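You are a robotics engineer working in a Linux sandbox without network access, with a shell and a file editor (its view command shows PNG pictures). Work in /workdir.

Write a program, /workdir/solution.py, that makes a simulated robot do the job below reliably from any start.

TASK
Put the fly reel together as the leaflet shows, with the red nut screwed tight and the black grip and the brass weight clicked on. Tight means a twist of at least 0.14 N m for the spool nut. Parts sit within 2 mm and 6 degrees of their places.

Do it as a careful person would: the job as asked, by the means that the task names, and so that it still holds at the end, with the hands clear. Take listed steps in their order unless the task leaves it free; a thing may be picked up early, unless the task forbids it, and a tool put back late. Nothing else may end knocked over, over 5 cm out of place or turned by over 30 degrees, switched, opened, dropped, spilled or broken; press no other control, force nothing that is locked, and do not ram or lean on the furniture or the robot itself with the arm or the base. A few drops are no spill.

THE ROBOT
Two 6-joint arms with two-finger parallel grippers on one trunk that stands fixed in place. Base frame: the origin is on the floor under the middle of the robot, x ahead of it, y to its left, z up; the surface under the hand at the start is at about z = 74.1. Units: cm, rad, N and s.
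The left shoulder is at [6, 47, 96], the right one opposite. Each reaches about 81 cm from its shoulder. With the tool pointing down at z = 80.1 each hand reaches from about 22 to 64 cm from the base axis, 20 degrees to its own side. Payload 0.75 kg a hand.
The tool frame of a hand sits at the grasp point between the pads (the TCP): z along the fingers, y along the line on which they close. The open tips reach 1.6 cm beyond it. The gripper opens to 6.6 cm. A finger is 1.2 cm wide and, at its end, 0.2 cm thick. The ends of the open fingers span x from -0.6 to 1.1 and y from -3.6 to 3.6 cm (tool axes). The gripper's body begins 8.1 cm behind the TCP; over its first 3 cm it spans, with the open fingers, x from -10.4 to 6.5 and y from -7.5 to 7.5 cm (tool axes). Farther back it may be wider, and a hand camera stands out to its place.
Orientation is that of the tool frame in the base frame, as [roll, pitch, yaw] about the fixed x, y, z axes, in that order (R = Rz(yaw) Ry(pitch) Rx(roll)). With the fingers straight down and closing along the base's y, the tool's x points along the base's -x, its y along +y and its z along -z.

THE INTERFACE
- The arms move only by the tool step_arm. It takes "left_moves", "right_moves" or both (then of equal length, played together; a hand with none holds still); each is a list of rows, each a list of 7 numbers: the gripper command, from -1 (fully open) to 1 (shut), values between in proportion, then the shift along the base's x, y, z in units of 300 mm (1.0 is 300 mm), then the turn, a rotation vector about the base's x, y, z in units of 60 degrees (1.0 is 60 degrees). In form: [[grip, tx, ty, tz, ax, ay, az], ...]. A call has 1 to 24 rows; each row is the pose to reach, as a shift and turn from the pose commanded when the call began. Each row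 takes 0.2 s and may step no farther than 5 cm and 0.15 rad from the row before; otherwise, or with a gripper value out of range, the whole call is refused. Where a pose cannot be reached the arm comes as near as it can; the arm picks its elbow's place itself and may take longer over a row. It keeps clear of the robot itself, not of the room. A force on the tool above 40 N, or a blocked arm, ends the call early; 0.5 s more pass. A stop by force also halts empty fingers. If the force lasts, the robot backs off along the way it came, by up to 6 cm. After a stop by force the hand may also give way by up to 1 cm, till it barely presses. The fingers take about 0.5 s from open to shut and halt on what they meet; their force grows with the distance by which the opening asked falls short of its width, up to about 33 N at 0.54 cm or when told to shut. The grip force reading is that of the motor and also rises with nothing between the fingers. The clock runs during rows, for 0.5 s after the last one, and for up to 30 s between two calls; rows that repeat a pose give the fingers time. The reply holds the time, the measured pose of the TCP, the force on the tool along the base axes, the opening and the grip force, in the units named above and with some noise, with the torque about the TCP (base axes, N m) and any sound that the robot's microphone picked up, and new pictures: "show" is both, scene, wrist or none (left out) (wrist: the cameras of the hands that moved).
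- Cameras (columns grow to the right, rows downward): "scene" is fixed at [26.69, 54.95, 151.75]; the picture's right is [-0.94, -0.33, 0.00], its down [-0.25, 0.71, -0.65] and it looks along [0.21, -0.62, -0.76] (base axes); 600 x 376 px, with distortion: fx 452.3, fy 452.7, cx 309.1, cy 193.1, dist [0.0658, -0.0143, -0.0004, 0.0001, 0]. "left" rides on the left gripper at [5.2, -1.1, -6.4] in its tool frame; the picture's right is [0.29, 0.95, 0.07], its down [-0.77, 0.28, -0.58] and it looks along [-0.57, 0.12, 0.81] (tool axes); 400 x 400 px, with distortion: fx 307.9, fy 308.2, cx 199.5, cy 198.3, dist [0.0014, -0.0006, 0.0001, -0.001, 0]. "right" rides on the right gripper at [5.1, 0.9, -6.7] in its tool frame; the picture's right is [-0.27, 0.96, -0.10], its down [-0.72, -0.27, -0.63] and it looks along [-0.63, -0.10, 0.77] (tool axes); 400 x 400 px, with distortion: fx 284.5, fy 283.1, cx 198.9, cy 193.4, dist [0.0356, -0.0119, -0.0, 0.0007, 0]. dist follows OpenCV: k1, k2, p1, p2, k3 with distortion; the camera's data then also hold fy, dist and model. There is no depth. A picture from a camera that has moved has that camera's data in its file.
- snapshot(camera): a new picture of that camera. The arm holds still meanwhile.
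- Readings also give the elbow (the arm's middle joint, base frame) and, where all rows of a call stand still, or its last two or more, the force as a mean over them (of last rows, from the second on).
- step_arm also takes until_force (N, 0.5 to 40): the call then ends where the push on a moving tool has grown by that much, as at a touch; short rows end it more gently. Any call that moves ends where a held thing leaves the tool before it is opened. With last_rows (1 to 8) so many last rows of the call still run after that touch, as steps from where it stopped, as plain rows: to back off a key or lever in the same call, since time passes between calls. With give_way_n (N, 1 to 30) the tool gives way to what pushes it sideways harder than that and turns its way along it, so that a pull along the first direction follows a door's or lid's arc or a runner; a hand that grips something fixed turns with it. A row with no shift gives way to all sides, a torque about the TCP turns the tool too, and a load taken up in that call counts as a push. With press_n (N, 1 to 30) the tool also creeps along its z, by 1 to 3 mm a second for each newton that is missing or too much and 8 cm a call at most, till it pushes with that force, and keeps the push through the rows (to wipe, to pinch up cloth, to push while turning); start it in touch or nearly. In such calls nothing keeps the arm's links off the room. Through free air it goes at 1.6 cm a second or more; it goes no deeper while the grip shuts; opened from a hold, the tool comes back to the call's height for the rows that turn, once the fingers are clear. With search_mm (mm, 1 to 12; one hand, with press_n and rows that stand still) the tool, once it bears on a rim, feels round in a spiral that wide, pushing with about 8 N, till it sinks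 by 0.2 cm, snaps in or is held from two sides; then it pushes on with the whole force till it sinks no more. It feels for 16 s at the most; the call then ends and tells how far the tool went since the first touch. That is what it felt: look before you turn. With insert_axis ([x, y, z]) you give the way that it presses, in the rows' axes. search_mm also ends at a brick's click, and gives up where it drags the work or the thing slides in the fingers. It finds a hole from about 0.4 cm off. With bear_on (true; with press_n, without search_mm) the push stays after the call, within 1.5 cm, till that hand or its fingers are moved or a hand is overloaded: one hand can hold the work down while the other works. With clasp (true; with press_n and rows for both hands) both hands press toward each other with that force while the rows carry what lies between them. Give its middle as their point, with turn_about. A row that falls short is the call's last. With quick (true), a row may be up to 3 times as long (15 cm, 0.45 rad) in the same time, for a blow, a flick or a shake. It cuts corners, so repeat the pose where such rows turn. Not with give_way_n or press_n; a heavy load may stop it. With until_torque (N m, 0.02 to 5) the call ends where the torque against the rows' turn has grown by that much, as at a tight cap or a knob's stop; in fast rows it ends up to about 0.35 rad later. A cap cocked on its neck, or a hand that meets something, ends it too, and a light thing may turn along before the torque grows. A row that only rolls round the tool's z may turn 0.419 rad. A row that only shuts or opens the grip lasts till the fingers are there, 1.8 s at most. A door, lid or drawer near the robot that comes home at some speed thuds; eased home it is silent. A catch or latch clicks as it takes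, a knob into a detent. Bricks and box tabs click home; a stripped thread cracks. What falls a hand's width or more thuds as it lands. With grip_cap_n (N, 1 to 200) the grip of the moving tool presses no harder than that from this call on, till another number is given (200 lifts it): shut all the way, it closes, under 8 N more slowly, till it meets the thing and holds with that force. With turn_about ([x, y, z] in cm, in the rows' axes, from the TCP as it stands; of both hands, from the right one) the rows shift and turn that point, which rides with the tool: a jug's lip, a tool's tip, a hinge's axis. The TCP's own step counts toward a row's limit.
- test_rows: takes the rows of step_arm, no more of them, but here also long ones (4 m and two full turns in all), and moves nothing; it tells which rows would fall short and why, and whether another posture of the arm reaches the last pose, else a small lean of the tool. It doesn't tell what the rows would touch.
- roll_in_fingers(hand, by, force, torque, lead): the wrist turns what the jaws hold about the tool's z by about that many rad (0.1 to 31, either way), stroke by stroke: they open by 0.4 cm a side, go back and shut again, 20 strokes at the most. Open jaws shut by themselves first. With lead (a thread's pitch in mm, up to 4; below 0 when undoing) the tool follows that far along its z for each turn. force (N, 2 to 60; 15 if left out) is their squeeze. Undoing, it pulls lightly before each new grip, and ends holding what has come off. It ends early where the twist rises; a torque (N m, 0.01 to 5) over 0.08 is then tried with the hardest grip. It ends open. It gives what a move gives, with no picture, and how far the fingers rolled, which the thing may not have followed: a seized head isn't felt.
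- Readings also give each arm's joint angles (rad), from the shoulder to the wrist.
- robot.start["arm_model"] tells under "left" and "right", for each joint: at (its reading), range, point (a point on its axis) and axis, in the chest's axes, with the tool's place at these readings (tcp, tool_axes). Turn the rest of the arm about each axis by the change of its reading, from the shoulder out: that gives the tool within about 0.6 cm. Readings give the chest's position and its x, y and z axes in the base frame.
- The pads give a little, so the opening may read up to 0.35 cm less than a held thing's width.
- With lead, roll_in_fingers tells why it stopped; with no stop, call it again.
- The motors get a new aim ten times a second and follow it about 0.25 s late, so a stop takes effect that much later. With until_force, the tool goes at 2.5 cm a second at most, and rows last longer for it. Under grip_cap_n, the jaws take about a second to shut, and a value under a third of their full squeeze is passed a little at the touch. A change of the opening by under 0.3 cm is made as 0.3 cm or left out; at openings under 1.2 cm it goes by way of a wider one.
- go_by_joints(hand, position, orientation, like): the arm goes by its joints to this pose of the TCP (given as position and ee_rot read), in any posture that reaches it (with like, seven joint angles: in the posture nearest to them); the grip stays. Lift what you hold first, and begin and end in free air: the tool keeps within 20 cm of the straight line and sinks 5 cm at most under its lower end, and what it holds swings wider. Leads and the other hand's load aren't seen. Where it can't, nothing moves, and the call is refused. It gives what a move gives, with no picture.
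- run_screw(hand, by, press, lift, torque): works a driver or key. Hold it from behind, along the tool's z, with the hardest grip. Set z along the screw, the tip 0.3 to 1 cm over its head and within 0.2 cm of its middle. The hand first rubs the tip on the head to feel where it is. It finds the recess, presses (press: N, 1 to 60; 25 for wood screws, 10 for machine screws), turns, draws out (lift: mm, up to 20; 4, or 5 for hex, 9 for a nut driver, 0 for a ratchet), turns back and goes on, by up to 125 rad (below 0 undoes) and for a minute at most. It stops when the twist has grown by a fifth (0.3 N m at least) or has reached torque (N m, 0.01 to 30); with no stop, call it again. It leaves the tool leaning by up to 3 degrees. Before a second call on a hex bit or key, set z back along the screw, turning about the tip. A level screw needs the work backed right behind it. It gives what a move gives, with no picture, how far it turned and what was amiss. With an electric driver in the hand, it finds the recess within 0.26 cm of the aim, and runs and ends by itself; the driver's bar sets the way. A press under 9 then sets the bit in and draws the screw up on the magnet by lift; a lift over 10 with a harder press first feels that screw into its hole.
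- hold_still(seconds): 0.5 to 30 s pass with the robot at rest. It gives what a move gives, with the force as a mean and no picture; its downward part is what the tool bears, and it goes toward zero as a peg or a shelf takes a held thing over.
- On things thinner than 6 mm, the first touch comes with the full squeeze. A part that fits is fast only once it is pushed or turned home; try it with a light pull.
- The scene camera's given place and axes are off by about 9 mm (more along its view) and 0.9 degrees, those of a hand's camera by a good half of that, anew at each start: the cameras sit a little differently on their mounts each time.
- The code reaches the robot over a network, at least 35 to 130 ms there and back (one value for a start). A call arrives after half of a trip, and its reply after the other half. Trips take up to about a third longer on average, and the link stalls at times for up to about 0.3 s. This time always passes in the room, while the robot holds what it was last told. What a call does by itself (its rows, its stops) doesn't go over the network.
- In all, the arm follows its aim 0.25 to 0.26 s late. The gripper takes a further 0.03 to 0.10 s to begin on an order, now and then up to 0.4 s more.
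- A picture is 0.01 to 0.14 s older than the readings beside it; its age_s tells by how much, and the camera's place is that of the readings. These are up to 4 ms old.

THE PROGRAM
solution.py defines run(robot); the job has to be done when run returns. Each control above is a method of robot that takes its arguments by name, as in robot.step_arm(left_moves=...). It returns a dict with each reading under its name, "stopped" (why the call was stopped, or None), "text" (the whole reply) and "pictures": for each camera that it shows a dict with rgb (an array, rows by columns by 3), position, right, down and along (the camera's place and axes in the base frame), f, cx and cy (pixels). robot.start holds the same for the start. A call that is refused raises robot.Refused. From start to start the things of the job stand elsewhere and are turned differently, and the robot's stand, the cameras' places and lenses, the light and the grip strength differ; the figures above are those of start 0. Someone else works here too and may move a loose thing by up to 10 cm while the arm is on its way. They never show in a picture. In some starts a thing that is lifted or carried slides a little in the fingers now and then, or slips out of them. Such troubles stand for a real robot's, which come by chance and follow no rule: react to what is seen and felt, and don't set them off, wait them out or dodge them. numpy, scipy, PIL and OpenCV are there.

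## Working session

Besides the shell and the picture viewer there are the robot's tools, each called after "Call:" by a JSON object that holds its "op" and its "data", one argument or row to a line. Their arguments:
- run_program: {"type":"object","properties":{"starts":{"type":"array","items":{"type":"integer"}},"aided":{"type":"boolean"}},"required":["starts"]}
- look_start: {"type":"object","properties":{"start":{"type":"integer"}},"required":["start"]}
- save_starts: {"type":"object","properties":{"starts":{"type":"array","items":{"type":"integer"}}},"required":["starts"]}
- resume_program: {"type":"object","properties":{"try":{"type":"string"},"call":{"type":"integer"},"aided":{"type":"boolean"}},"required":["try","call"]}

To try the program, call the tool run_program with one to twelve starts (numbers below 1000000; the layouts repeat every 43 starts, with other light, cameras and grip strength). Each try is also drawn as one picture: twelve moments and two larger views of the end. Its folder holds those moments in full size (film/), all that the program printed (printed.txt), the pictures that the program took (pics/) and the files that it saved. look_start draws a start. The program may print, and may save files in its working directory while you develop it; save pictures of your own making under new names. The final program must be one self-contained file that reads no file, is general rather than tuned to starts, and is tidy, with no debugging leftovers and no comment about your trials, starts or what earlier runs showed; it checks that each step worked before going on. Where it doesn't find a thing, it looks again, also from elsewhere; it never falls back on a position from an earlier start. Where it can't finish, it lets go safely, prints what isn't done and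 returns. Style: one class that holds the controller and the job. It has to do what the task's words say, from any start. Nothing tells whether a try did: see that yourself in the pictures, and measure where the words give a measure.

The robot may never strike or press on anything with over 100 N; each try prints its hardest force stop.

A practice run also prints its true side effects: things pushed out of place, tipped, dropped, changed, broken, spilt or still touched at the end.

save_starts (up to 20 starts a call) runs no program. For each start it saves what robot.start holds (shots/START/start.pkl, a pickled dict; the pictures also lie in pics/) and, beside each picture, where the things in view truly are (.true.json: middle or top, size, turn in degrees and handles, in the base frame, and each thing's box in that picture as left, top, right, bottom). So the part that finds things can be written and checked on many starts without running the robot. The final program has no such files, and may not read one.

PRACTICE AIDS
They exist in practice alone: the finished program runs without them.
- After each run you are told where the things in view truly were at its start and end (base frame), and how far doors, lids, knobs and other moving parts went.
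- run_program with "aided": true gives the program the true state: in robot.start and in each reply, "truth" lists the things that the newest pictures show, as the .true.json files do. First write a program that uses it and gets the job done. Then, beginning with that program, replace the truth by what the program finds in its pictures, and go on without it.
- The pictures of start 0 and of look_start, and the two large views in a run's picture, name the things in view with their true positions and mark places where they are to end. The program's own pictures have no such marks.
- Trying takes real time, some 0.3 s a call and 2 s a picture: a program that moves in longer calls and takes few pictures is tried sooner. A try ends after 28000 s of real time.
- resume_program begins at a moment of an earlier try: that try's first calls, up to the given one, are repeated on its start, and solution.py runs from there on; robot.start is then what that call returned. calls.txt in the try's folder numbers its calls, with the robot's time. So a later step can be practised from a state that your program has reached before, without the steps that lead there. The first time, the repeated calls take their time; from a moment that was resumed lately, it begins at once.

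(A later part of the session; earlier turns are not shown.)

View /workdir/v/a.png

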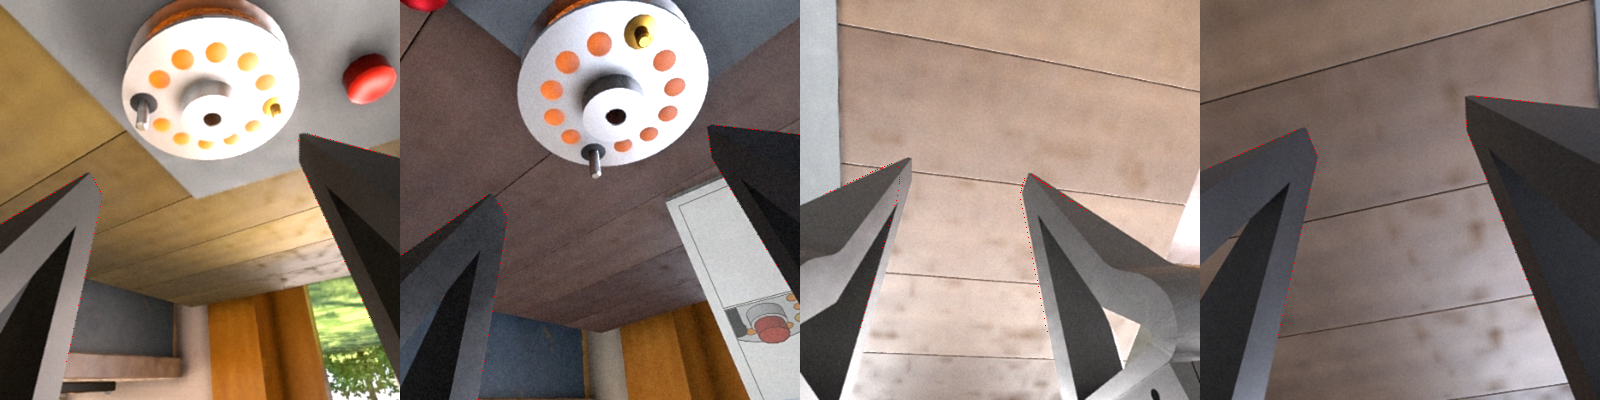

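```bash
cd /workdir && ls -la . dev src runs && cat src/10_geometry.py && cat src/20_vision.py
```

```text
.:
total 48
drwxr-xr-x  9 agent agent 4096 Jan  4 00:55 .
drwxr-xr-x 22 root  root  4096 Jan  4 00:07 ..
drwxr-xr-x  2 agent agent 4096 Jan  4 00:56 dev
drwxr-xr-x  2 agent agent 4096 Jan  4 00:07 pics
drwxr-xr-x 13 agent agent 4096 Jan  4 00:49 runs
drwxr-xr-x 42 agent agent 4096 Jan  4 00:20 shots
-rw-r--r--  1 agent agent 7579 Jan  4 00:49 solution.py
drwxr-xr-x  2 agent agent 4096 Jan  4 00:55 src
drwxr-xr-x  3 agent agent 4096 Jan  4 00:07 start0
drwxr-xr-x  2 agent agent 4096 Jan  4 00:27 v

dev:
total 84
drwxr-xr-x 2 agent agent 4096 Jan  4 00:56 .
drwxr-xr-x 9 agent agent 4096 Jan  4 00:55 ..
-rw-r--r-- 1 agent agent 1545 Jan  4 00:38 a2.py
-rw-r--r-- 1 agent agent 1363 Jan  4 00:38 a3.py
-rw-r--r-- 1 agent agent  930 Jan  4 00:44 a4.py
-rw-r--r-- 1 agent agent 1655 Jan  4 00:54 a5.py
-rw-r--r-- 1 agent agent  596 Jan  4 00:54 a6.py
-rw-r--r-- 1 agent agent 5235 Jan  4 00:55 a7.py
-rw-r--r-- 1 agent agent  607 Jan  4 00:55 a8.py
-rw-r--r-- 1 agent agent 2696 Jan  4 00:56 a9.py
-rw-r--r-- 1 agent agent 1016 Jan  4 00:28 e2.py
-rw-r--r-- 1 agent agent 1278 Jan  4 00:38 e3.py
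-rw-r--r-- 1 agent agent  786 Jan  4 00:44 e4.py
-rw-r--r-- 1 agent agent 2665 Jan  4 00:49 e5.py
-rw-r--r-- 1 agent agent  367 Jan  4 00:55 g0.py
-rw-r--r-- 1 agent agent 4914 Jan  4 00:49 k.py
-rw-r--r-- 1 agent agent  943 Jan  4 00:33 mont.py
-rw-r--r-- 1 agent agent  423 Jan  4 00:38 show.py
-rw-r--r-- 1 agent agent 3036 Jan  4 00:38 vis0.py

runs:
total 52
drwxr-xr-x 13 agent agent 4096 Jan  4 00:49 .
drwxr-xr-x  9 agent agent 4096 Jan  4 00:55 ..
drwxr-xr-x  3 agent agent 4096 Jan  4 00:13 002_start1
drwxr-xr-x  4 agent agent 4096 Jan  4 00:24 004_start4
drwxr-xr-x  4 agent agent 4096 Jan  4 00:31 005_start1
drwxr-xr-x  4 agent agent 4096 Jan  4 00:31 005_start4
drwxr-xr-x  4 agent agent 4096 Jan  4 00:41 006_start4
drwxr-xr-x  4 agent agent 4096 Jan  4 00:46 007_start2
drwxr-xr-x  4 agent agent 4096 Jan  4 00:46 007_start3
drwxr-xr-x  4 agent agent 4096 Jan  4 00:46 007_start6
drwxr-xr-x  4 agent agent 4096 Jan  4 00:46 007_start7
drwxr-xr-x  4 agent agent 4096 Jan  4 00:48 008_start5
drwxr-xr-x  4 agent agent 4096 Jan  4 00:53 009_start5

src:
total 24
drwxr-xr-x 2 agent agent 4096 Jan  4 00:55 .
drwxr-xr-x 9 agent agent 4096 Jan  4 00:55 ..
-rw-r--r-- 1 agent agent 4868 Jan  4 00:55 10_geometry.py
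-rw-r--r-- 1 agent agent 5248 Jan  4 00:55 20_vision.py
# ---------------------------------------------------------------- poses and arm kinematics

def spin(vector):
    return Rotation.from_rotvec(np.asarray(vector, float)).as_matrix()


def spin_of(matrix):
    return Rotation.from_matrix(matrix).as_rotvec()


def about(axis, angle):
    """Rotation matrices about a coordinate axis, for one angle or an array of them."""
    angle = np.asarray(angle, float)
    i, j = (axis + 1) % 3, (axis + 2) % 3
    out = np.zeros(angle.shape + (3, 3))
    out[..., axis, axis] = 1
    out[..., i, i] = out[..., j, j] = np.cos(angle)
    out[..., j, i] = np.sin(angle)
    out[..., i, j] = -np.sin(angle)
    return out


def pose(turn, place=(0, 0, 0)):
    turn, place = np.asarray(turn, float), np.asarray(place, float)
    out = np.zeros(np.broadcast_shapes(turn.shape[:-2], place.shape[:-1]) + (4, 4))
    out[..., :3, :3], out[..., :3, 3], out[..., 3, 3] = turn, place, 1
    return out


def shift(x=0.0, y=0.0, z=0.0):
    return pose(np.eye(3), (x, y, z))


def nudge(six):
    return pose(cv2.Rodrigues(np.array(six[3:], float))[0], six[:3])


def carry(at, points):
    return np.asarray(points, float) @ np.swapaxes(at[..., :3, :3], -1, -2) + at[..., None, :3, 3]


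def point(at, x=0.0, y=0.0, z=0.0):
    return (at @ np.array([x, y, z, 1.0]))[..., :3]


def wrap(angle):
    return (angle + np.pi) % (2 * np.pi) - np.pi


def heading(vector):
    return np.arctan2(vector[..., 1], vector[..., 0])


def hand_turn(yaw, lean):
    """The tool's axes with level jaws; a positive lean puts the fingers ahead and the camera low."""
    return about(2, yaw) @ about(1, np.pi - np.asarray(lean, float))


def read_arm(start, hand):
    """Shoulder and link sizes from the robot's own description of the arm."""
    model = start["arm_model"][hand]
    joints = np.array(model["point"])
    upper = joints[3] - joints[1]
    ahead = np.cross(model["axis"][1], (0, 0, 1))
    return {"shoulder": joints[1] + start["chest position"], "upper": norm(upper),
            "crook": np.arctan2(upper @ ahead, upper[2]) - model["at"][1],
            "fore": norm(joints[5] - joints[3]), "hand": norm(model["tcp"] - joints[5]),
            "range": np.array(model["range"])[[0, 1, 3, 4, 5, 6]]}


def tool_pose(arm, q):
    q = np.moveaxis(np.asarray(q, float), -1, 0)
    waist = about(2, q[0])
    fore = waist @ about(1, q[1] + q[2])
    tool = fore @ about(2, q[3]) @ about(1, q[4]) @ about(2, q[5])
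    upper = waist @ about(1, q[1] + arm["crook"])
    reach = arm["upper"] * upper[..., 2] + arm["fore"] * fore[..., 2] + arm["hand"] * tool[..., 2]
    return pose(tool, arm["shoulder"] + reach)


def joint_angles(arm, tool):
    """Joint angles for tool poses, with the elbow up and the wrist bent down; NaN beyond reach."""
    wrist = tool[..., :3, 3] - arm["hand"] * tool[..., :3, 2] - arm["shoulder"]
    upper, fore, span = arm["upper"], arm["fore"], norm(wrist, axis=-1)
    with np.errstate(invalid="ignore"):
        elbow = np.arccos((span ** 2 - upper ** 2 - fore ** 2) / (2 * upper * fore))
    rise = np.arctan2(fore * np.sin(elbow), upper + fore * np.cos(elbow))
    q = [heading(wrist), np.arccos(wrist[..., 2] / span) - rise - arm["crook"], elbow + arm["crook"]]
    rest = np.swapaxes(about(2, q[0]) @ about(1, q[1] + q[2]), -1, -2) @ tool[..., :3, :3]
    q += [heading(rest[..., 2]), np.arccos(np.clip(rest[..., 2, 2], -1, 1)),
          np.arctan2(rest[..., 2, 1], -rest[..., 2, 0])]
    return np.stack(q, -1)


def leeway(arm, q):
    """How far the joints are from their ends, from a stretched elbow and from a straight wrist."""
    low = np.maximum(arm["range"][:, 0], (-9, -9, arm["crook"] + 0.3, -9, 0.2, -9))
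    room = np.minimum(q - low, arm["range"][:, 1] - q) - (0.1, 0.03, 0, 0.1, 0, 0.08)
    return np.nan_to_num(room.min(-1), nan=-1.0)


def levers(arm, q):
    """The share of the hand's weight that each joint bears, on a scale of about one."""
    q = np.moveaxis(np.asarray(q, float), -1, 0)
    slope = q[1] + q[2]
    ahead = np.sin(slope) * np.cos(q[4]) + np.cos(slope) * np.cos(q[3]) * np.sin(q[4])
    elbow = arm["fore"] * np.sin(slope) + 0.5 * arm["hand"] * ahead
    shoulder = elbow + arm["upper"] * np.sin(q[1] + arm["crook"])
    roll = -np.sin(slope) * np.sin(q[3]) * np.sin(q[4])
    bend = np.cos(slope) * np.sin(q[4]) + np.sin(slope) * np.cos(q[3]) * np.cos(q[4])
    return np.stack([0 * roll, shoulder / 50, elbow / 30, roll, bend, 0 * roll], -1)


def misreading(arm, q, errors):
    """True minus read joint angles: a zero error and a give under the arm's weight."""
    return errors[:6] + errors[6:12] * levers(arm, q)


def trailing(arm, q, way):
    """Read minus commanded joint angles after a move that ended in the given directions."""
    load = levers(arm, q)[..., 1:2] * (0, 1, 0, 0, 0, 0)
    return DROOP + 0.0267 * load - way * (FRICTION + 0.0138 * load)


# ---------------------------------------------------------------- outlines in pictures

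def project(shot, points):
    """Pixels of points given in the camera's axes."""
    depth = np.maximum(points[..., 2], 0.3)
    x, y = np.clip(points[..., 0] / depth, -1.3, 1.3), np.clip(points[..., 1] / depth, -1.3, 1.3)
    k1, k2, p1, p2, k3 = shot["dist"]
    r = x * x + y * y
    gain = 1 + r * (k1 + r * (k2 + r * k3))
    return np.stack([shot["f"] * (x * gain + 2 * p1 * x * y + p2 * (r + 2 * x * x)) + shot["cx"],
                     shot["fy"] * (y * gain + p1 * (r + 2 * y * y) + 2 * p2 * x * y) + shot["cy"]], -1)


def sight_lines(shot, pixels):
    lens = np.array([[shot["f"], 0, shot["cx"]], [0, shot["fy"], shot["cy"]], [0, 0, 1.0]])
    flat = cv2.undistortPoints(np.asarray(pixels, float).reshape(-1, 1, 2), lens, np.array(shot["dist"], float))
    return np.c_[flat[:, 0], np.ones(len(flat))]


def at_pixels(image, pixels):
    whole = np.clip(np.rint(pixels).astype(int), 0, (image.shape[1] - 1, image.shape[0] - 1))
    return image[whole[..., 1], whole[..., 0]]


def edge_field(image, blur, floor):
    """Edge direction as a doubled angle, with a strength that levels off at one."""
    smooth = cv2.GaussianBlur(image, (0, 0), blur)
    slope = cv2.Sobel(smooth, -1, 1, 0) + 1j * cv2.Sobel(smooth, -1, 0, 1)
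    field = (slope ** 2).sum(2) / (8 * (smooth.mean(2) + 60) / 160) ** 2
    return (field / (np.abs(field) + floor ** 2)).astype(np.complex64)


def blocked(points, eye, tubes):
    """Whether the line from each point to the eye passes through one of the tubes."""
    out = np.zeros(len(points), bool)
    way = eye - points
    climb = np.where(np.abs(way[:, 2]) < 1e-6, 1e-6, way[:, 2])
    for x, y, inner, outer, foot, top in tubes:
        ends = np.sort([(foot + 0.02 - points[:, 2]) / climb, (top - 0.02 - points[:, 2]) / climb], axis=0)
        first, last = np.clip(ends, 0, 1)
        start = points[:, :2] - (x, y)
        closest = -(start * way[:, :2]).sum(1) / ((way[:, :2] ** 2).sum(1) + 1e-9)
        near, *far = (norm(start + way[:, :2] * t[:, None], axis=1)
                      for t in (np.clip(closest, first, last), first, last))
        out |= (last > first) & (near < outer - 0.01) & (np.maximum(*far) > inner + 0.01)
    return out


def outline(shape, eye, step):
    """Points and tangents of the edges that show from the eye, all in the part's own axes."""
    points, tangents, lines = [], [], list(shape.get("lines", ()))
    for x, y, radius, z in shape["rings"]:
        angles = np.linspace(0, 2 * np.pi, max(10, int(2 * np.pi * radius / step)), endpoint=False)
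        axes = about(2, angles)
        points.append((x, y, z) + radius * axes[..., 0])
        tangents.append(axes[..., 1])
    for x, y, _, radius, foot, top in shape["tubes"]:
        away = eye[:2] - (x, y)
        if norm(away) > 1.5 * radius and top - foot > 0.55:
            for angle in heading(away) + np.arccos(radius / norm(away)) * np.array([-1, 1]):
                flank = (x + radius * np.cos(angle), y + radius * np.sin(angle))
                lines.append(((*flank, foot + 0.1), (*flank, top - 0.1)))
    for start, end in np.array(lines, float):
        seen = norm(np.cross(end - start, eye - start)) / norm(eye - start)
        points.append(np.linspace(start, end, int(seen / step) + 1))
        tangents.append(np.broadcast_to((end - start) / norm(end - start), points[-1].shape))
    points, tangents = np.vstack(points), np.vstack(tangents)
    shown = ~blocked(points, eye, shape["tubes"] + shape.get("screens", []))
    return points[shown], tangents[shown]


def trace(shot, shape, place, spacing=2.5):
    """The outline of a part at a pose in the camera's axes: points, pixels and normals in view."""
    points, tangents = outline(shape, inv(place)[:3, 3], spacing * norm(place[:3, 3]) / shot["f"])
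    pixels = project(shot, carry(place, points))
    along = project(shot, carry(place, points + 0.01 * tangents)) - pixels
    normals = along[:, ::-1] * (1, -1) / (norm(along, axis=1)[:, None] + 1e-9)
    clear = at_pixels(shot["clear"], pixels)
    return points[clear], pixels[clear], normals[clear], clear.mean() if len(clear) else 0.0


def nearest_edges(shot, pixels, normals, reach):
    """For each pixel the best colour edge across it, and whether there is one."""
    steps = np.arange(-reach - 1, reach + 1.01, 0.5)
    spots = (pixels[:, None] + normals[:, None] * steps[:, None]).astype(np.float32)
    along = (normals[:, None, ::-1] * (1, -1)).astype(np.float32)
    colours = sum(cv2.remap(shot["image"], spots + side * along, None, cv2.INTER_CUBIC,
                            borderMode=cv2.BORDER_REPLICATE) for side in (-1, 0, 1)) / 3
    slope = norm(colours[:, 2:] - colours[:, :-2], axis=2)
    before, peak, after = slope[:, :-2], slope[:, 1:-1], slope[:, 2:]
    merit = np.where((peak >= before) & (peak >= after), np.sqrt(peak) / (1 + (steps[2:-2] / reach) ** 2), 0)
    best = (np.arange(len(pixels)), merit.argmax(1))
    bend = np.minimum(before[best] - 2 * peak[best] + after[best], -1e-6)
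    offset = steps[2:-2][best[1]] + 0.25 * (before[best] - after[best]) / bend
    return pixels + normals * offset[:, None], (merit[best] > 0) & (peak[best] > 2.5)
```

```bash
cd /workdir && cat dev/k.py && cat dev/mont.py && cat dev/g0.py && cat dev/a7.py && cat dev/a9.py && cat dev/e5.py
```

```text
import numpy as np, pickle, os, time, cv2
from scipy.spatial.transform import Rotation as Ro
np.set_printoptions(precision=3,suppress=True,linewidth=200)
DOWN=np.diag([-1.,1,-1])
def rv(w): return cv2.Rodrigues(np.asarray(w,float))[0]
def lg(R): return Ro.from_matrix(R).as_rotvec()
def rot(ax,deg): return Ro.from_euler(ax,deg,degrees=True).as_matrix()
def mk(R,p):
    T=np.eye(4);T[:3,:3]=R;T[:3,3]=p;return T
inv=np.linalg.inv
IDX=[0,1,3,4,5,6]
class Arm:
    def __init__(s,start,h):
        m=start['arm_model'][h]
        C=np.array([0,0,96.])
        s.ax=np.array(m['axis'])[IDX];s.ax/=np.linalg.norm(s.ax,axis=1)[:,None]
        s.pt=np.array(m['point'])[IDX]+C; s.at=np.array(m['at'])[IDX]; s.rng=np.array(m['range'])[IDX]
        s.T0=mk(Ro.from_matrix(np.array(m['tool_axes']).T).as_matrix(),np.array(m['tcp'])+C)
    def fk(s,q,jac=False):
        T=np.eye(4);A=[];P=[]
        for a,p,d in zip(s.ax,s.pt,q-s.at):
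            A.append(T[:3,:3]@a);P.append(T[:3,:3]@p+T[:3,3])
            R=rv(a*d);T=T@mk(R,p-R@p)
        T=T@s.T0
        if not jac:return T
        A=np.array(A)
        return T,np.vstack([np.cross(A,T[:3,3]-np.array(P)).T,A.T])
    def ik(s,G,q):
        q=np.array(q,float)
        for i in range(60):
            T,J=s.fk(q,True)
            e=np.r_[G[:3,3]-T[:3,3],20*lg(G[:3,:3]@T[:3,:3].T)]
            if np.abs(e).max()<1e-4:return q
            J[3:]*=20
            d=np.linalg.solve(J.T@J+1e-3*np.eye(6),J.T@e)
            q+=d*min(1,.3/np.abs(d).max())
        return None
def meas(o,h): return mk(Ro.from_euler('xyz',o[h+'_ee_rot']).as_matrix(),o[h+'_position'])
def jq(o,h): return np.array(o[h+'_joint angles'])[IDX]
def campose(p): return mk(Ro.from_matrix(np.array([p['right'],p['down'],p['along']]).T).as_matrix(),p['position'])
def extra(o): return [l for l in o['text'].split('\n') if not l.startswith(('left_','right_','chest','time_s','left joints','right joints','stops so far'))]
class B:
    def __init__(s,robot):
        s.r=robot; s.last=st=robot.start; s.log=[st]
        H=('left','right')
        s.arm={h:Arm(st,h) for h in H}
        s.cmd={h:mk(DOWN,meas(st,h)[:3,3]) for h in H}
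        s.g={h:-1 for h in H}
        s.cam={h:inv(meas(st,h))@campose(st['pictures'][h]) for h in H}
    def note(s,o,h,tag=''):
        o['cmd']=s.cmd[h].copy();o['hand']=h;o['tag']=tag;s.last=o;s.log.append(o)
        if extra(o):print(len(s.log)-1,tag,extra(o))
        return o
    def sync(s,h,T=None):
        if T is None:T=meas(s.last,h)
        o=s.r.go_by_joints(hand=h,position=T[:3,3].tolist(),orientation=Ro.from_matrix(T[:3,:3]).as_euler('xyz').tolist())
        s.cmd[h]=T.copy();return s.note(o,h,'sync')
    def rows(s,h,Ts,tag='',**k):
        C=s.cmd[h]
        rows=[[s.g[h],*((T[:3,3]-C[:3,3])/30),*(lg(T[:3,:3]@C[:3,:3].T)/(np.pi/3))] for T in Ts]
        o=s.r.step_arm(**{h+'_moves':rows},**k)
        s.cmd[h]=Ts[-1].copy()
        if o['stopped'] or 'out of reach' in o['text']: s.cmd[h]=meas(o,h)
        return s.note(o,h,tag)
    def go(s,h,T,hold=0,v=3.,**k):
        C=s.cmd[h]
        d=T[:3,3]-C[:3,3]; w=lg(T[:3,:3]@C[:3,:3].T)
        n=int(max(np.linalg.norm(d)/v,np.linalg.norm(w)/.14))+1
        Ts=[mk(rv(w*i/n)@C[:3,:3],C[:3,3]+d*i/n) for i in range(1,n+1)]+[T]*hold
        while len(Ts)>24:
            s.rows(h,Ts[:20]);Ts=Ts[20:]
        return s.rows(h,Ts,**k)
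    def ok(s,h,T):
        a=s.arm[h];q=iku(a,T)
        return q is not None and (q>a.rng[:,0]+.05).all() and (q<a.rng[:,1]-.05).all() and q[4]>.25
    def lookpose(s,h,pt,dist,R,up=.3):
        C=mk(R,[0,0,0])@s.cam[h]
        v=C[:3,2]-up*C[:3,1]; v/=np.linalg.norm(v)
        return mk(R,np.array(pt)-v*dist-C[:3,3])
def lag(a,q,sg):
    r=-a.fk(q,True)[1][2,1]/50
    return (np.array([0,-1.4+26.7*r,6.3,0,0,0])-sg*np.array([2.8,7.5+13.8*r,8,3.6,4.5,3.4]))/1000
def mv(s,h,T,v=2.5,hold=0,**k):
    a=s.arm[h];C=meas(s.last,h);q=a.ik(C,jq(s.last,h))
    d=T[:3,3]-C[:3,3]; w=lg(T[:3,:3]@C[:3,:3].T)
    n=int(max(np.linalg.norm(d)/v,np.linalg.norm(w)/.11))+1;Ts=[];sg=np.zeros(6)
    Ts=[a.fk(q+lag(a,q,sg))] if n>1 else []
    qa=q;qb=iku(a,T)
    for i in range(1,n+1):
        qn=qa+(qb-qa)*i/n;sg=np.clip((qn-q)/.002,-1,1);q=qn
        Ts.append(a.fk(q-lag(a,q,sg)))
    Ts=Ts[1:] if n>1 else Ts
    out=[];P=s.cmd[h]
    for G in Ts:
        d=G[:3,3]-P[:3,3]; w=lg(G[:3,:3]@P[:3,:3].T);m=int(max(np.linalg.norm(d)/4.5,np.linalg.norm(w)/.145))+1
        out+=[mk(rv(w*i/m)@P[:3,:3],P[:3,3]+d*i/m) for i in range(1,m+1)];P=G
    out+=[P]*hold
    while len(out)>24:
        s.rows(h,out[:20]);out=out[20:]
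    o=s.rows(h,out,**k);o['goal']=T
    return o
B.mv=mv
def grip(s,h,w,**k):
    s.g[h]=float(np.clip(1-2*w/6.6,-1,1));return s.rows(h,[s.cmd[h]]*2,**k)
B.grip=grip

def iku(a,T):
    q=a.ik(T,a.at)
    if q is None:return None
    q=(q+np.pi)%(2*np.pi)-np.pi
    if q[4]<0:q[3]+=np.pi;q[5]+=np.pi;q[4]*=-1
    return (q+np.pi)%(2*np.pi)-np.pi
import pickle,sys,numpy as np,cv2
def load(s): return pickle.load(open(f'/workdir/shots/{s}/start.pkl','rb'))
def mont(ims,cols):
    h=max(i.shape[0] for i in ims);w=max(i.shape[1] for i in ims)
    rows=(len(ims)+cols-1)//cols
    o=np.zeros((rows*h,cols*w,3),np.uint8)
    for k,i in enumerate(ims):
        o[k//cols*h:k//cols*h+i.shape[0],k%cols*w:k%cols*w+i.shape[1]]=i
    return o
def save(n,im): cv2.imwrite('/workdir/v/'+n,im[...,::-1])
if __name__=='__main__':
    save('sc_a.png',mont([load(s)['pictures']['scene']['rgb'] for s in range(0,12)],3))
    save('l_a.png',mont([load(s)['pictures'][c]['rgb'] for s in range(0,10) for c in ('right','left')],4))
def up(a,k=2): return cv2.resize(a[::-1,::-1].copy(),None,fx=k,fy=k,interpolation=cv2.INTER_CUBIC)
def pic(o): return list(o['pictures'].values())[0]
def lab(im,t):
    im=np.ascontiguousarray(im).copy();cv2.putText(im,str(t),(3,14),0,.45,(255,255,0),1,cv2.LINE_AA);return im
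import numpy as np, cv2, pickle, itertools
from numpy.linalg import norm, inv
from scipy.optimize import least_squares
from scipy.spatial.transform import Rotation
np.set_printoptions(precision=3,suppress=True,linewidth=200)
exec(open('/workdir/src/10_geometry.py').read());exec(open('/workdir/src/20_vision.py').read())
from mont import *
from k import meas,campose
from g0 import *
L=pickle.load(open('/workdir/runs/009_start5/log.pkl','rb'));S=L[0]
TR={t['name']:t for t in S['truth']};H=('left','right')
ARM={h:read_arm(S,h) for h in H};CAM={h:inv(meas(S,h))@campose(S['pictures'][h]) for h in H}
def mkshot(o):
    h=o['hand'];s=dict(pic(o));s['image']=cv2.GaussianBlur(s['rgb'].astype(np.float32),(0,0),.6);s['h']=h
    s['q']=joint_angles(ARM[h],meas(o,h));s['w']=w=o[h+'_grip_width'];m=np.zeros((400,400),np.uint8);m[3:-3,3:-3]=1
    for sg in(-1,1):
        P=np.array([[x,sg*(w/2+y),z] for x,y,z in[(-.9,-.3,1.9),(.9,-.3,1.9),(.9,.5,1.9),(-2,-.3,-4),(2.7,-.3,-4),(2.7,3,-3),(-2,3,-3)]])
        cv2.fillConvexPoly(m,cv2.convexHull(project(s,carry(inv(CAM[h]),P)).astype(np.int32)),0)
    s['clear']=m>0;s['field']=edge_field(s['image'],1.5,3)*s['clear'];return s
def cam(s,E): e=E[s['h']];a=ARM[s['h']];return tool_pose(a,s['q']+misreading(a,s['q'],e))@CAM[s['h']]@nudge(e[12:])
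ring=lambda R,r,z,A:[(R*np.cos(a),R*np.sin(a),r,z) for a in np.radians(A)]
SH={
'reel frame':lambda R=3.65,r=.52,fl=.4,H=1.8,ri=5.0,rs=.4,zs=5.0,rt=.28:dict(rings=ring(R,r,fl,range(0,360,30))+[(0,0,5.3,H),(0,0,ri,H),(0,0,5.3,0),(0,0,rs,zs)],tubes=[(0,0,ri,5.3,0,H),(0,0,0,5.3,0,fl),(0,0,0,rs,fl,zs),(0,0,0,rt,zs,5.8)]),
'line spool':lambda R=3.1,r=.53,z=2.35,rh=1.55,zh=3.55,rb=.45,P=3.6,rp=.27,rw=.65,rw2=.65,z2=3.1,rp2=.25:dict(rings=ring(R,r,z,[30,60,90,120,150,210,240,270,300,330])+[(0,0,4.7,z),(0,0,4.7,0),(0,0,rh,zh),(0,0,rb,zh),(P,0,rw,z),(-P,0,rw2,z),(-P,0,rp2-.05,z2)],tubes=[(0,0,0,4.7,z-.25,z),(0,0,0,4.7,0,.25),(0,0,0,4.1,0,z),(0,0,0,rh,z,zh),(P,0,0,rp,z,4.2),(-P,0,0,rp2,z,z2)]),
'cork washer':lambda R=2.3,r=.45,H=.4:dict(rings=[(0,0,R,H),(0,0,R,0),(0,0,r,H)],tubes=[(0,0,0,R,0,H)]),
'click gear':lambda R=1.8,r=.5,H=.5:dict(rings=[(0,0,R,H),(0,0,R,0),(0,0,r,H)],tubes=[(0,0,0,R,0,H)]),
'ball bearing':lambda R=.9,r=.45,H=1.2,r2=.6,r3=.72:dict(rings=[(0,0,R,H),(0,0,R,0),(0,0,r,H),(0,0,r2,H),(0,0,r3,H)],tubes=[(0,0,0,R,0,H)]),
'spool nut':lambda R=1.33,H=1.35:dict(rings=[(0,0,R,H),(0,0,R,0)],tubes=[(0,0,0,R,0,H)]),
'counterweight':lambda R=.7,H=1.2,r=.65:dict(rings=[(0,0,r,H),(0,0,R,0)],tubes=[(0,0,0,R,0,H)]),
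}
def coarse(s,sh,T):
    _,uv,n,_=trace(s,sh,T,5);o=(n[:,0]-1j*n[:,1])**2;d=np.arange(-24,25,1)
    Sc=(at_pixels(s['field'],uv[None,None]+np.stack(np.meshgrid(d,d),-1)[:,:,None])*o).real.mean(2);j,i=np.unravel_index(Sc.argmax(),Sc.shape)
    T=T.copy();T[:2,3]+=np.array([d[i],d[j]])*T[2,3]/s['f'];return Sc.max(),T
def fit(s,sh,T):
    for r in(5,3,2,1.5):
        X,uv,n,_=trace(s,sh,T);e,ok=nearest_edges(s,uv,n,r)
        f=least_squares(lambda x:((project(s,carry(T@nudge(x),X[ok]))-e[ok])*n[ok]).sum(1),np.zeros(6),loss='cauchy',f_scale=r/4);T=T@nudge(f.x)
    return T
W={}
for n in SH:
    t=TR[n];R=about(2,np.radians(t['yaw']));W[n]=pose(R,np.r_[t['centre'][:2],t['foot_top_z'][0]]-R[:,1]*(.75 if 'frame' in n else 0))
V={n:[mkshot(o) for o in L[1:] if o['tag']==n] for n in list(SH)+['crank grip']}
SIG=np.r_[[.03]*6,[.01]*6,[.4]*3,[.008]*3]
if __name__=='__main__':
  E={h:np.zeros(18) for h in H};PAR={n:np.array(SH[n].__defaults__) for n in SH}
  def dims(n,Ts=None):
    x0=PAR[n]
    for r in(4,3,2,1.5):
        D=[]
        for k,s in enumerate(V[n]):
            C=inv(cam(s,E));T=C@W[n] if Ts is None else Ts[k];sh=SH[n](*x0)
            X,uv,nn,_=trace(s,sh,T);e,ok=nearest_edges(s,uv,nn,r);X=X[ok];dX=[]
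            for j in range(len(x0)):
                x1=x0.copy();x1[j]+=1e-7;X1=outline(SH[n](*x1),inv(T)[:3,3],2.5*norm(T[:3,3])/s['f'])[0]
                d=X1[norm(X[:,None]-X1[None],axis=2).argmin(1)]-X;dX.append(np.where(abs(d)<1e-6,d,0)/1e-7)
            D.append((s,T,X,np.array(dX),e[ok],nn[ok]))
        m=len(x0)
        def res(x): return np.concatenate([((project(s,carry(T@(shift(*x[m:]) if Ts is None else nudge(x[m+6*k:m+6*k+6])),X+np.tensordot(x[:m],dX,1)))-e)*nn).sum(1) for k,(s,T,X,dX,e,nn) in enumerate(D)]+[x[:m]])
        f=least_squares(res,np.zeros(m+(3 if Ts is None else 6*len(D))),loss='cauchy',f_scale=r/3);x0=x0+f.x[:m]
        if Ts is None:W[n]=W[n]@shift(*f.x[m:])
        else:Ts[:]=[T@nudge(f.x[m+6*k:m+6*k+6]) for k,T in enumerate(Ts)]
    PAR[n]=x0;print(n,dict(zip(SH[n].__code__.co_varnames,np.round(x0,3).tolist())),W[n][:3,3],TR[n]['centre'],'%.2f'%np.median(abs(f.fun)))
  O=[]
  for n in('reel frame','line spool'):
    Ts=[]
    for s in V[n]:
        T=inv(cam(s,E))@W[n];sc,T=max((coarse(s,SH[n](),pose(T[:3,:3],T[:3,3]*k)) for k in(.94,.97,1,1.03,1.06)),key=lambda a:a[0]);Ts.append(fit(s,SH[n](),T))
    dims(n,Ts);O+=[(n,s,T) for s,T in zip(V[n],Ts)]
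  def res(x,full=0):
    E={'left':x[:18],'right':x[18:36]};Wn={'reel frame':W['reel frame']@nudge([*x[36:38],0,0,0,x[38]]),'line spool':W['line spool']@nudge([*x[39:42],0,0,x[42]])};r=[]
    for n,s,T in O: D=inv(Wn[n])@cam(s,E)@T;r.append(np.r_[D[:3,3]/.02,spin_of(D[:3,:3])/.002])
    return (np.array(r),E,Wn) if full else np.r_[np.ravel(r),x[:18]/SIG,x[18:36]/SIG,x[36:]/[.04,.04,.01,.04,.04,.2,.01]]
  f=least_squares(res,np.zeros(43));r,E,Wn=res(f.x,1);W.update(Wn);print(r.std(0),f.x[36:])
  for h in H:print(np.degrees(E[h][:12]).round(1),E[h][12:15],np.degrees(E[h][15:]))
  for n in SH:dims(n)
  pickle.dump((E,W,PAR),open('/tmp/a7.pkl','wb'))
from g0 import *
def lines(P,w):
    x0,x1,y0,z0,xB,yB,xC,yC,yt=P;o=[]
    for sg in(-1,1):
        f=lambda x,y,z:(x,sg*(w/2+y),z)
        for a,b,n,l,h in((f(x0,y0,z0),f(x1,y0,z0),8,.12,.8),(f(x0,y0,z0),f(xB,yB,-3),25,.04,1),(f(x1,yt,z0),f(xC,yC,-1),25,.04,1)):
            a,b=np.array(a),np.array(b);t=np.linspace(l,h,n)[:,None];o.append(np.c_[a+t*(b-a),0*t+(b-a)])
    o=np.vstack(o);return o[:,:3],o[:,3:]
def mk(o):
    s=dict(pic(o));s['image']=cv2.GaussianBlur(s['rgb'].astype(np.float32),(0,0),.6);s['w']=o[o['hand']+'_grip_width'];return s
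def obs(s,C,P,r):
    X,T=lines(P,s['w']);uv=project(s,carry(inv(C),X));t=project(s,carry(inv(C),X+.001*T))-uv;n=t[:,::-1]*(1,-1)/norm(t,axis=1)[:,None]
    e,ok=nearest_edges(s,uv,n,r);ok&=(uv>3).all(1)&(uv<396).all(1);return e,n,ok
sets=[]
for st,t,r in((4,(-.05,-.2,0),(-.46,.04,.04)),(1,(-.51,.02,.33),(.28,.34,.05))):
    L=pickle.load(open(f'/workdir/runs/005_start{st}/log.pkl','rb'));h='right'
    cams=[inv(meas(o,h))@campose(pic(o)) for o in L[96:]]
    C=nudge(np.r_[t,np.radians(r)])@pose(Rotation.from_matrix([c[:3,:3] for c in cams]).mean().as_matrix(),np.mean([c[:3,3] for c in cams],0))
    sets.append((C,[mk(o) for o in L[96::2]]))
for C,S in sets:
    P=np.array([-.35,.85,0,1.6,-1.2,.05,1.4,1.2,.2])
    for r in(25,15,8,4,2,2):
        O=[obs(s,C,P,r) for s in S]
        f=least_squares(lambda P:np.concatenate([((project(s,carry(inv(C),lines(P,s['w'])[0]))-e)*n).sum(1)[ok] for s,(e,n,ok) in zip(S,O)]+[.3*(P-[-.35,.85,0,1.6,-1.2,.05,1.4,1.2,.2])]),P,loss='cauchy',f_scale=r/4);P=f.x
    print(P,np.median(abs(f.fun)),C[:3,3])
L=pickle.load(open('/workdir/runs/009_start5/log.pkl','rb'))
for h,I,d in(('left',(71,72,73,74,29,30,7,8),(0,-.2,0)),('right',(81,82,83,34,35,36,37),(-.97,-.06,.15))):
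    sets.append((shift(*d)@inv(meas(L[0],h))@campose(L[0]['pictures'][h]),[mk(L[i]) for i in I]))
x=np.r_[P,np.zeros(24)]
for r in(15,8,4,2,2):
    Cs=lambda x:[nudge(x[9+6*k:15+6*k])@sets[k][0] for k in range(4)]
    O=[[obs(s,C,x[:9],r) for s in S] for C,(_,S) in zip(Cs(x),sets)]
    def res(x): return np.concatenate([((project(s,carry(inv(C),lines(x[:9],s['w'])[0]))-e)*n).sum(1)[ok] for C,(_,S),OO in zip(Cs(x),sets,O) for s,(e,n,ok) in zip(S,OO)]+[x[9:]/np.r_[[.03,.03,.08,.003,.003,.03]*2,[1,1,1,.03,.03,.03]*2]]*30)
    f=least_squares(res,x,loss='cauchy',f_scale=r/4);x=f.x
print(x[:9],np.median(abs(f.fun)));print(x[9:].reshape(4,6)*[1,1,1,57,57,57])
ims=[]
for C,(_,S) in zip(Cs(x),sets):
    s=S[2];im=np.clip(s['rgb']*1.4,0,255).astype(np.uint8)
    for u in project(s,carry(inv(C),lines(x[:9],s['w'])[0])):cv2.circle(im,tuple(np.round(u).astype(int)),0,(255,0,0),-1)
    ims.append(im)
save('a.png',mont(ims,4))
def run(robot):
    b=B(robot)
    T={t['name']:t for t in robot.start['truth']}
    C=lambda n:np.array(T[n]['centre'])
    def views(h,n,dist,az):
        b.mv(h,mk(rot('z',az)@DOWN,C(n)+[-3,4 if h=='left' else -2,10]))
        for yaw,tilt in((0,0),(0,20),(-50,-25),(0,-25),(50,-25),(90,0)):
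            P=b.lookpose(h,C(n),dist,rot('z',az+yaw)@rot('y',tilt)@DOWN,.25)
            if b.ok(h,P) and P[2,3]>78.3: b.mv(h,P,hold=1,tag=n,show='wrist')
        b.mv(h,mk(rot('z',az)@DOWN,C(n)+[-3,4 if h=='left' else -2,12]))
    try:
        for h in('left','right'): b.sync(h)
        b.mv('right',mk(DOWN,[35,-40,95]))
        for n,d in(('cork washer',11.5),('click gear',11.5),('ball bearing',11.5),('reel frame',17)): views('left',n,d,-50)
        b.mv('left',mk(DOWN,[35,30,95]))
        for n,d in(('reel frame',17),('spool nut',12),('crank grip',11.5),('counterweight',11),('line spool',15)): views('right',n,d,35)
        for h,y in(('left',30),('right',-48)):
            b.mv(h,mk(rot('y',20)@DOWN,[38,y,88]))
            for w in(6.6,5.5,4.5,3.5,2.5,1.5,0,3,6.6): b.grip(h,w,show='wrist',tag='fingers')
        h='right'
        for n,dz in(('spool nut',2.2),('counterweight',2.1),('line spool',4.2),('crank grip',2.0)):
            R=rot('z',(T[n]['yaw']+90)%180-90 if n in('line spool',) else 20)@DOWN
            p=np.r_[C(n)[:2],T[n]['foot_top_z'][0]+dz]
            b.grip(h,5)
            b.mv(h,mk(R,p+[0,0,8]));b.mv(h,mk(R,p+[0,0,2]),show='wrist',tag='pre');o=b.mv(h,mk(R,p),v=.5,show='wrist',tag='at')
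            print(n,T[n],meas(o,h)[:3,3]-p)
            if n=='crank grip':b.mv(h,mk(R,p+[0,0,10]));continue
            o=b.grip(h,0,show='wrist',tag='shut');print(o[h+'_grip_width'],o[h+'_gripper_force'])
            b.mv(h,mk(R,p+[0,0,10]),show='wrist',tag='held')
            S=np.array([40,-8,92.])
            b.mv(h,mk(rot('z',90)@rot('y',-85)@DOWN,S))
            b.mv('left',b.lookpose('left',S+[0,2,0],17,rot('z',-90)@rot('y',-40)@DOWN,.15),show='wrist',tag='under',hold=1)
            b.mv('left',mk(rot('z',-70)@rot('y',-20)@DOWN,[38,14,97]),show='wrist',tag='under')
            b.mv(h,mk(R,p+[0,0,10]));b.mv(h,mk(R,p+[0,0,2]));b.mv(h,mk(R,p),v=.5);b.grip(h,5);b.mv(h,mk(R,p+[0,0,10]))
        p=np.array([35.5,-8,80.]);p[:2]=C('reel frame')[:2]-[.75,0];R=rot('z',40)@DOWN
        b.mv(h,mk(R,p+[0,0,6]));b.mv(h,mk(R,p),v=1);o=b.grip(h,0,show='wrist',tag='frame');print(o[h+'_grip_width'])
        b.mv(h,mk(R,p+[0,0,3]),show='wrist',tag='frame');R=rot('z',90)@DOWN
        b.mv(h,mk(R,p+[-3,-9,3]));b.mv(h,mk(R,p+[-3,-9,0]),v=.5);b.grip(h,4);b.mv(h,mk(R,p+[-3,-9,10]))
    finally:
        pickle.dump(b.log,open('log.pkl','wb'))
```

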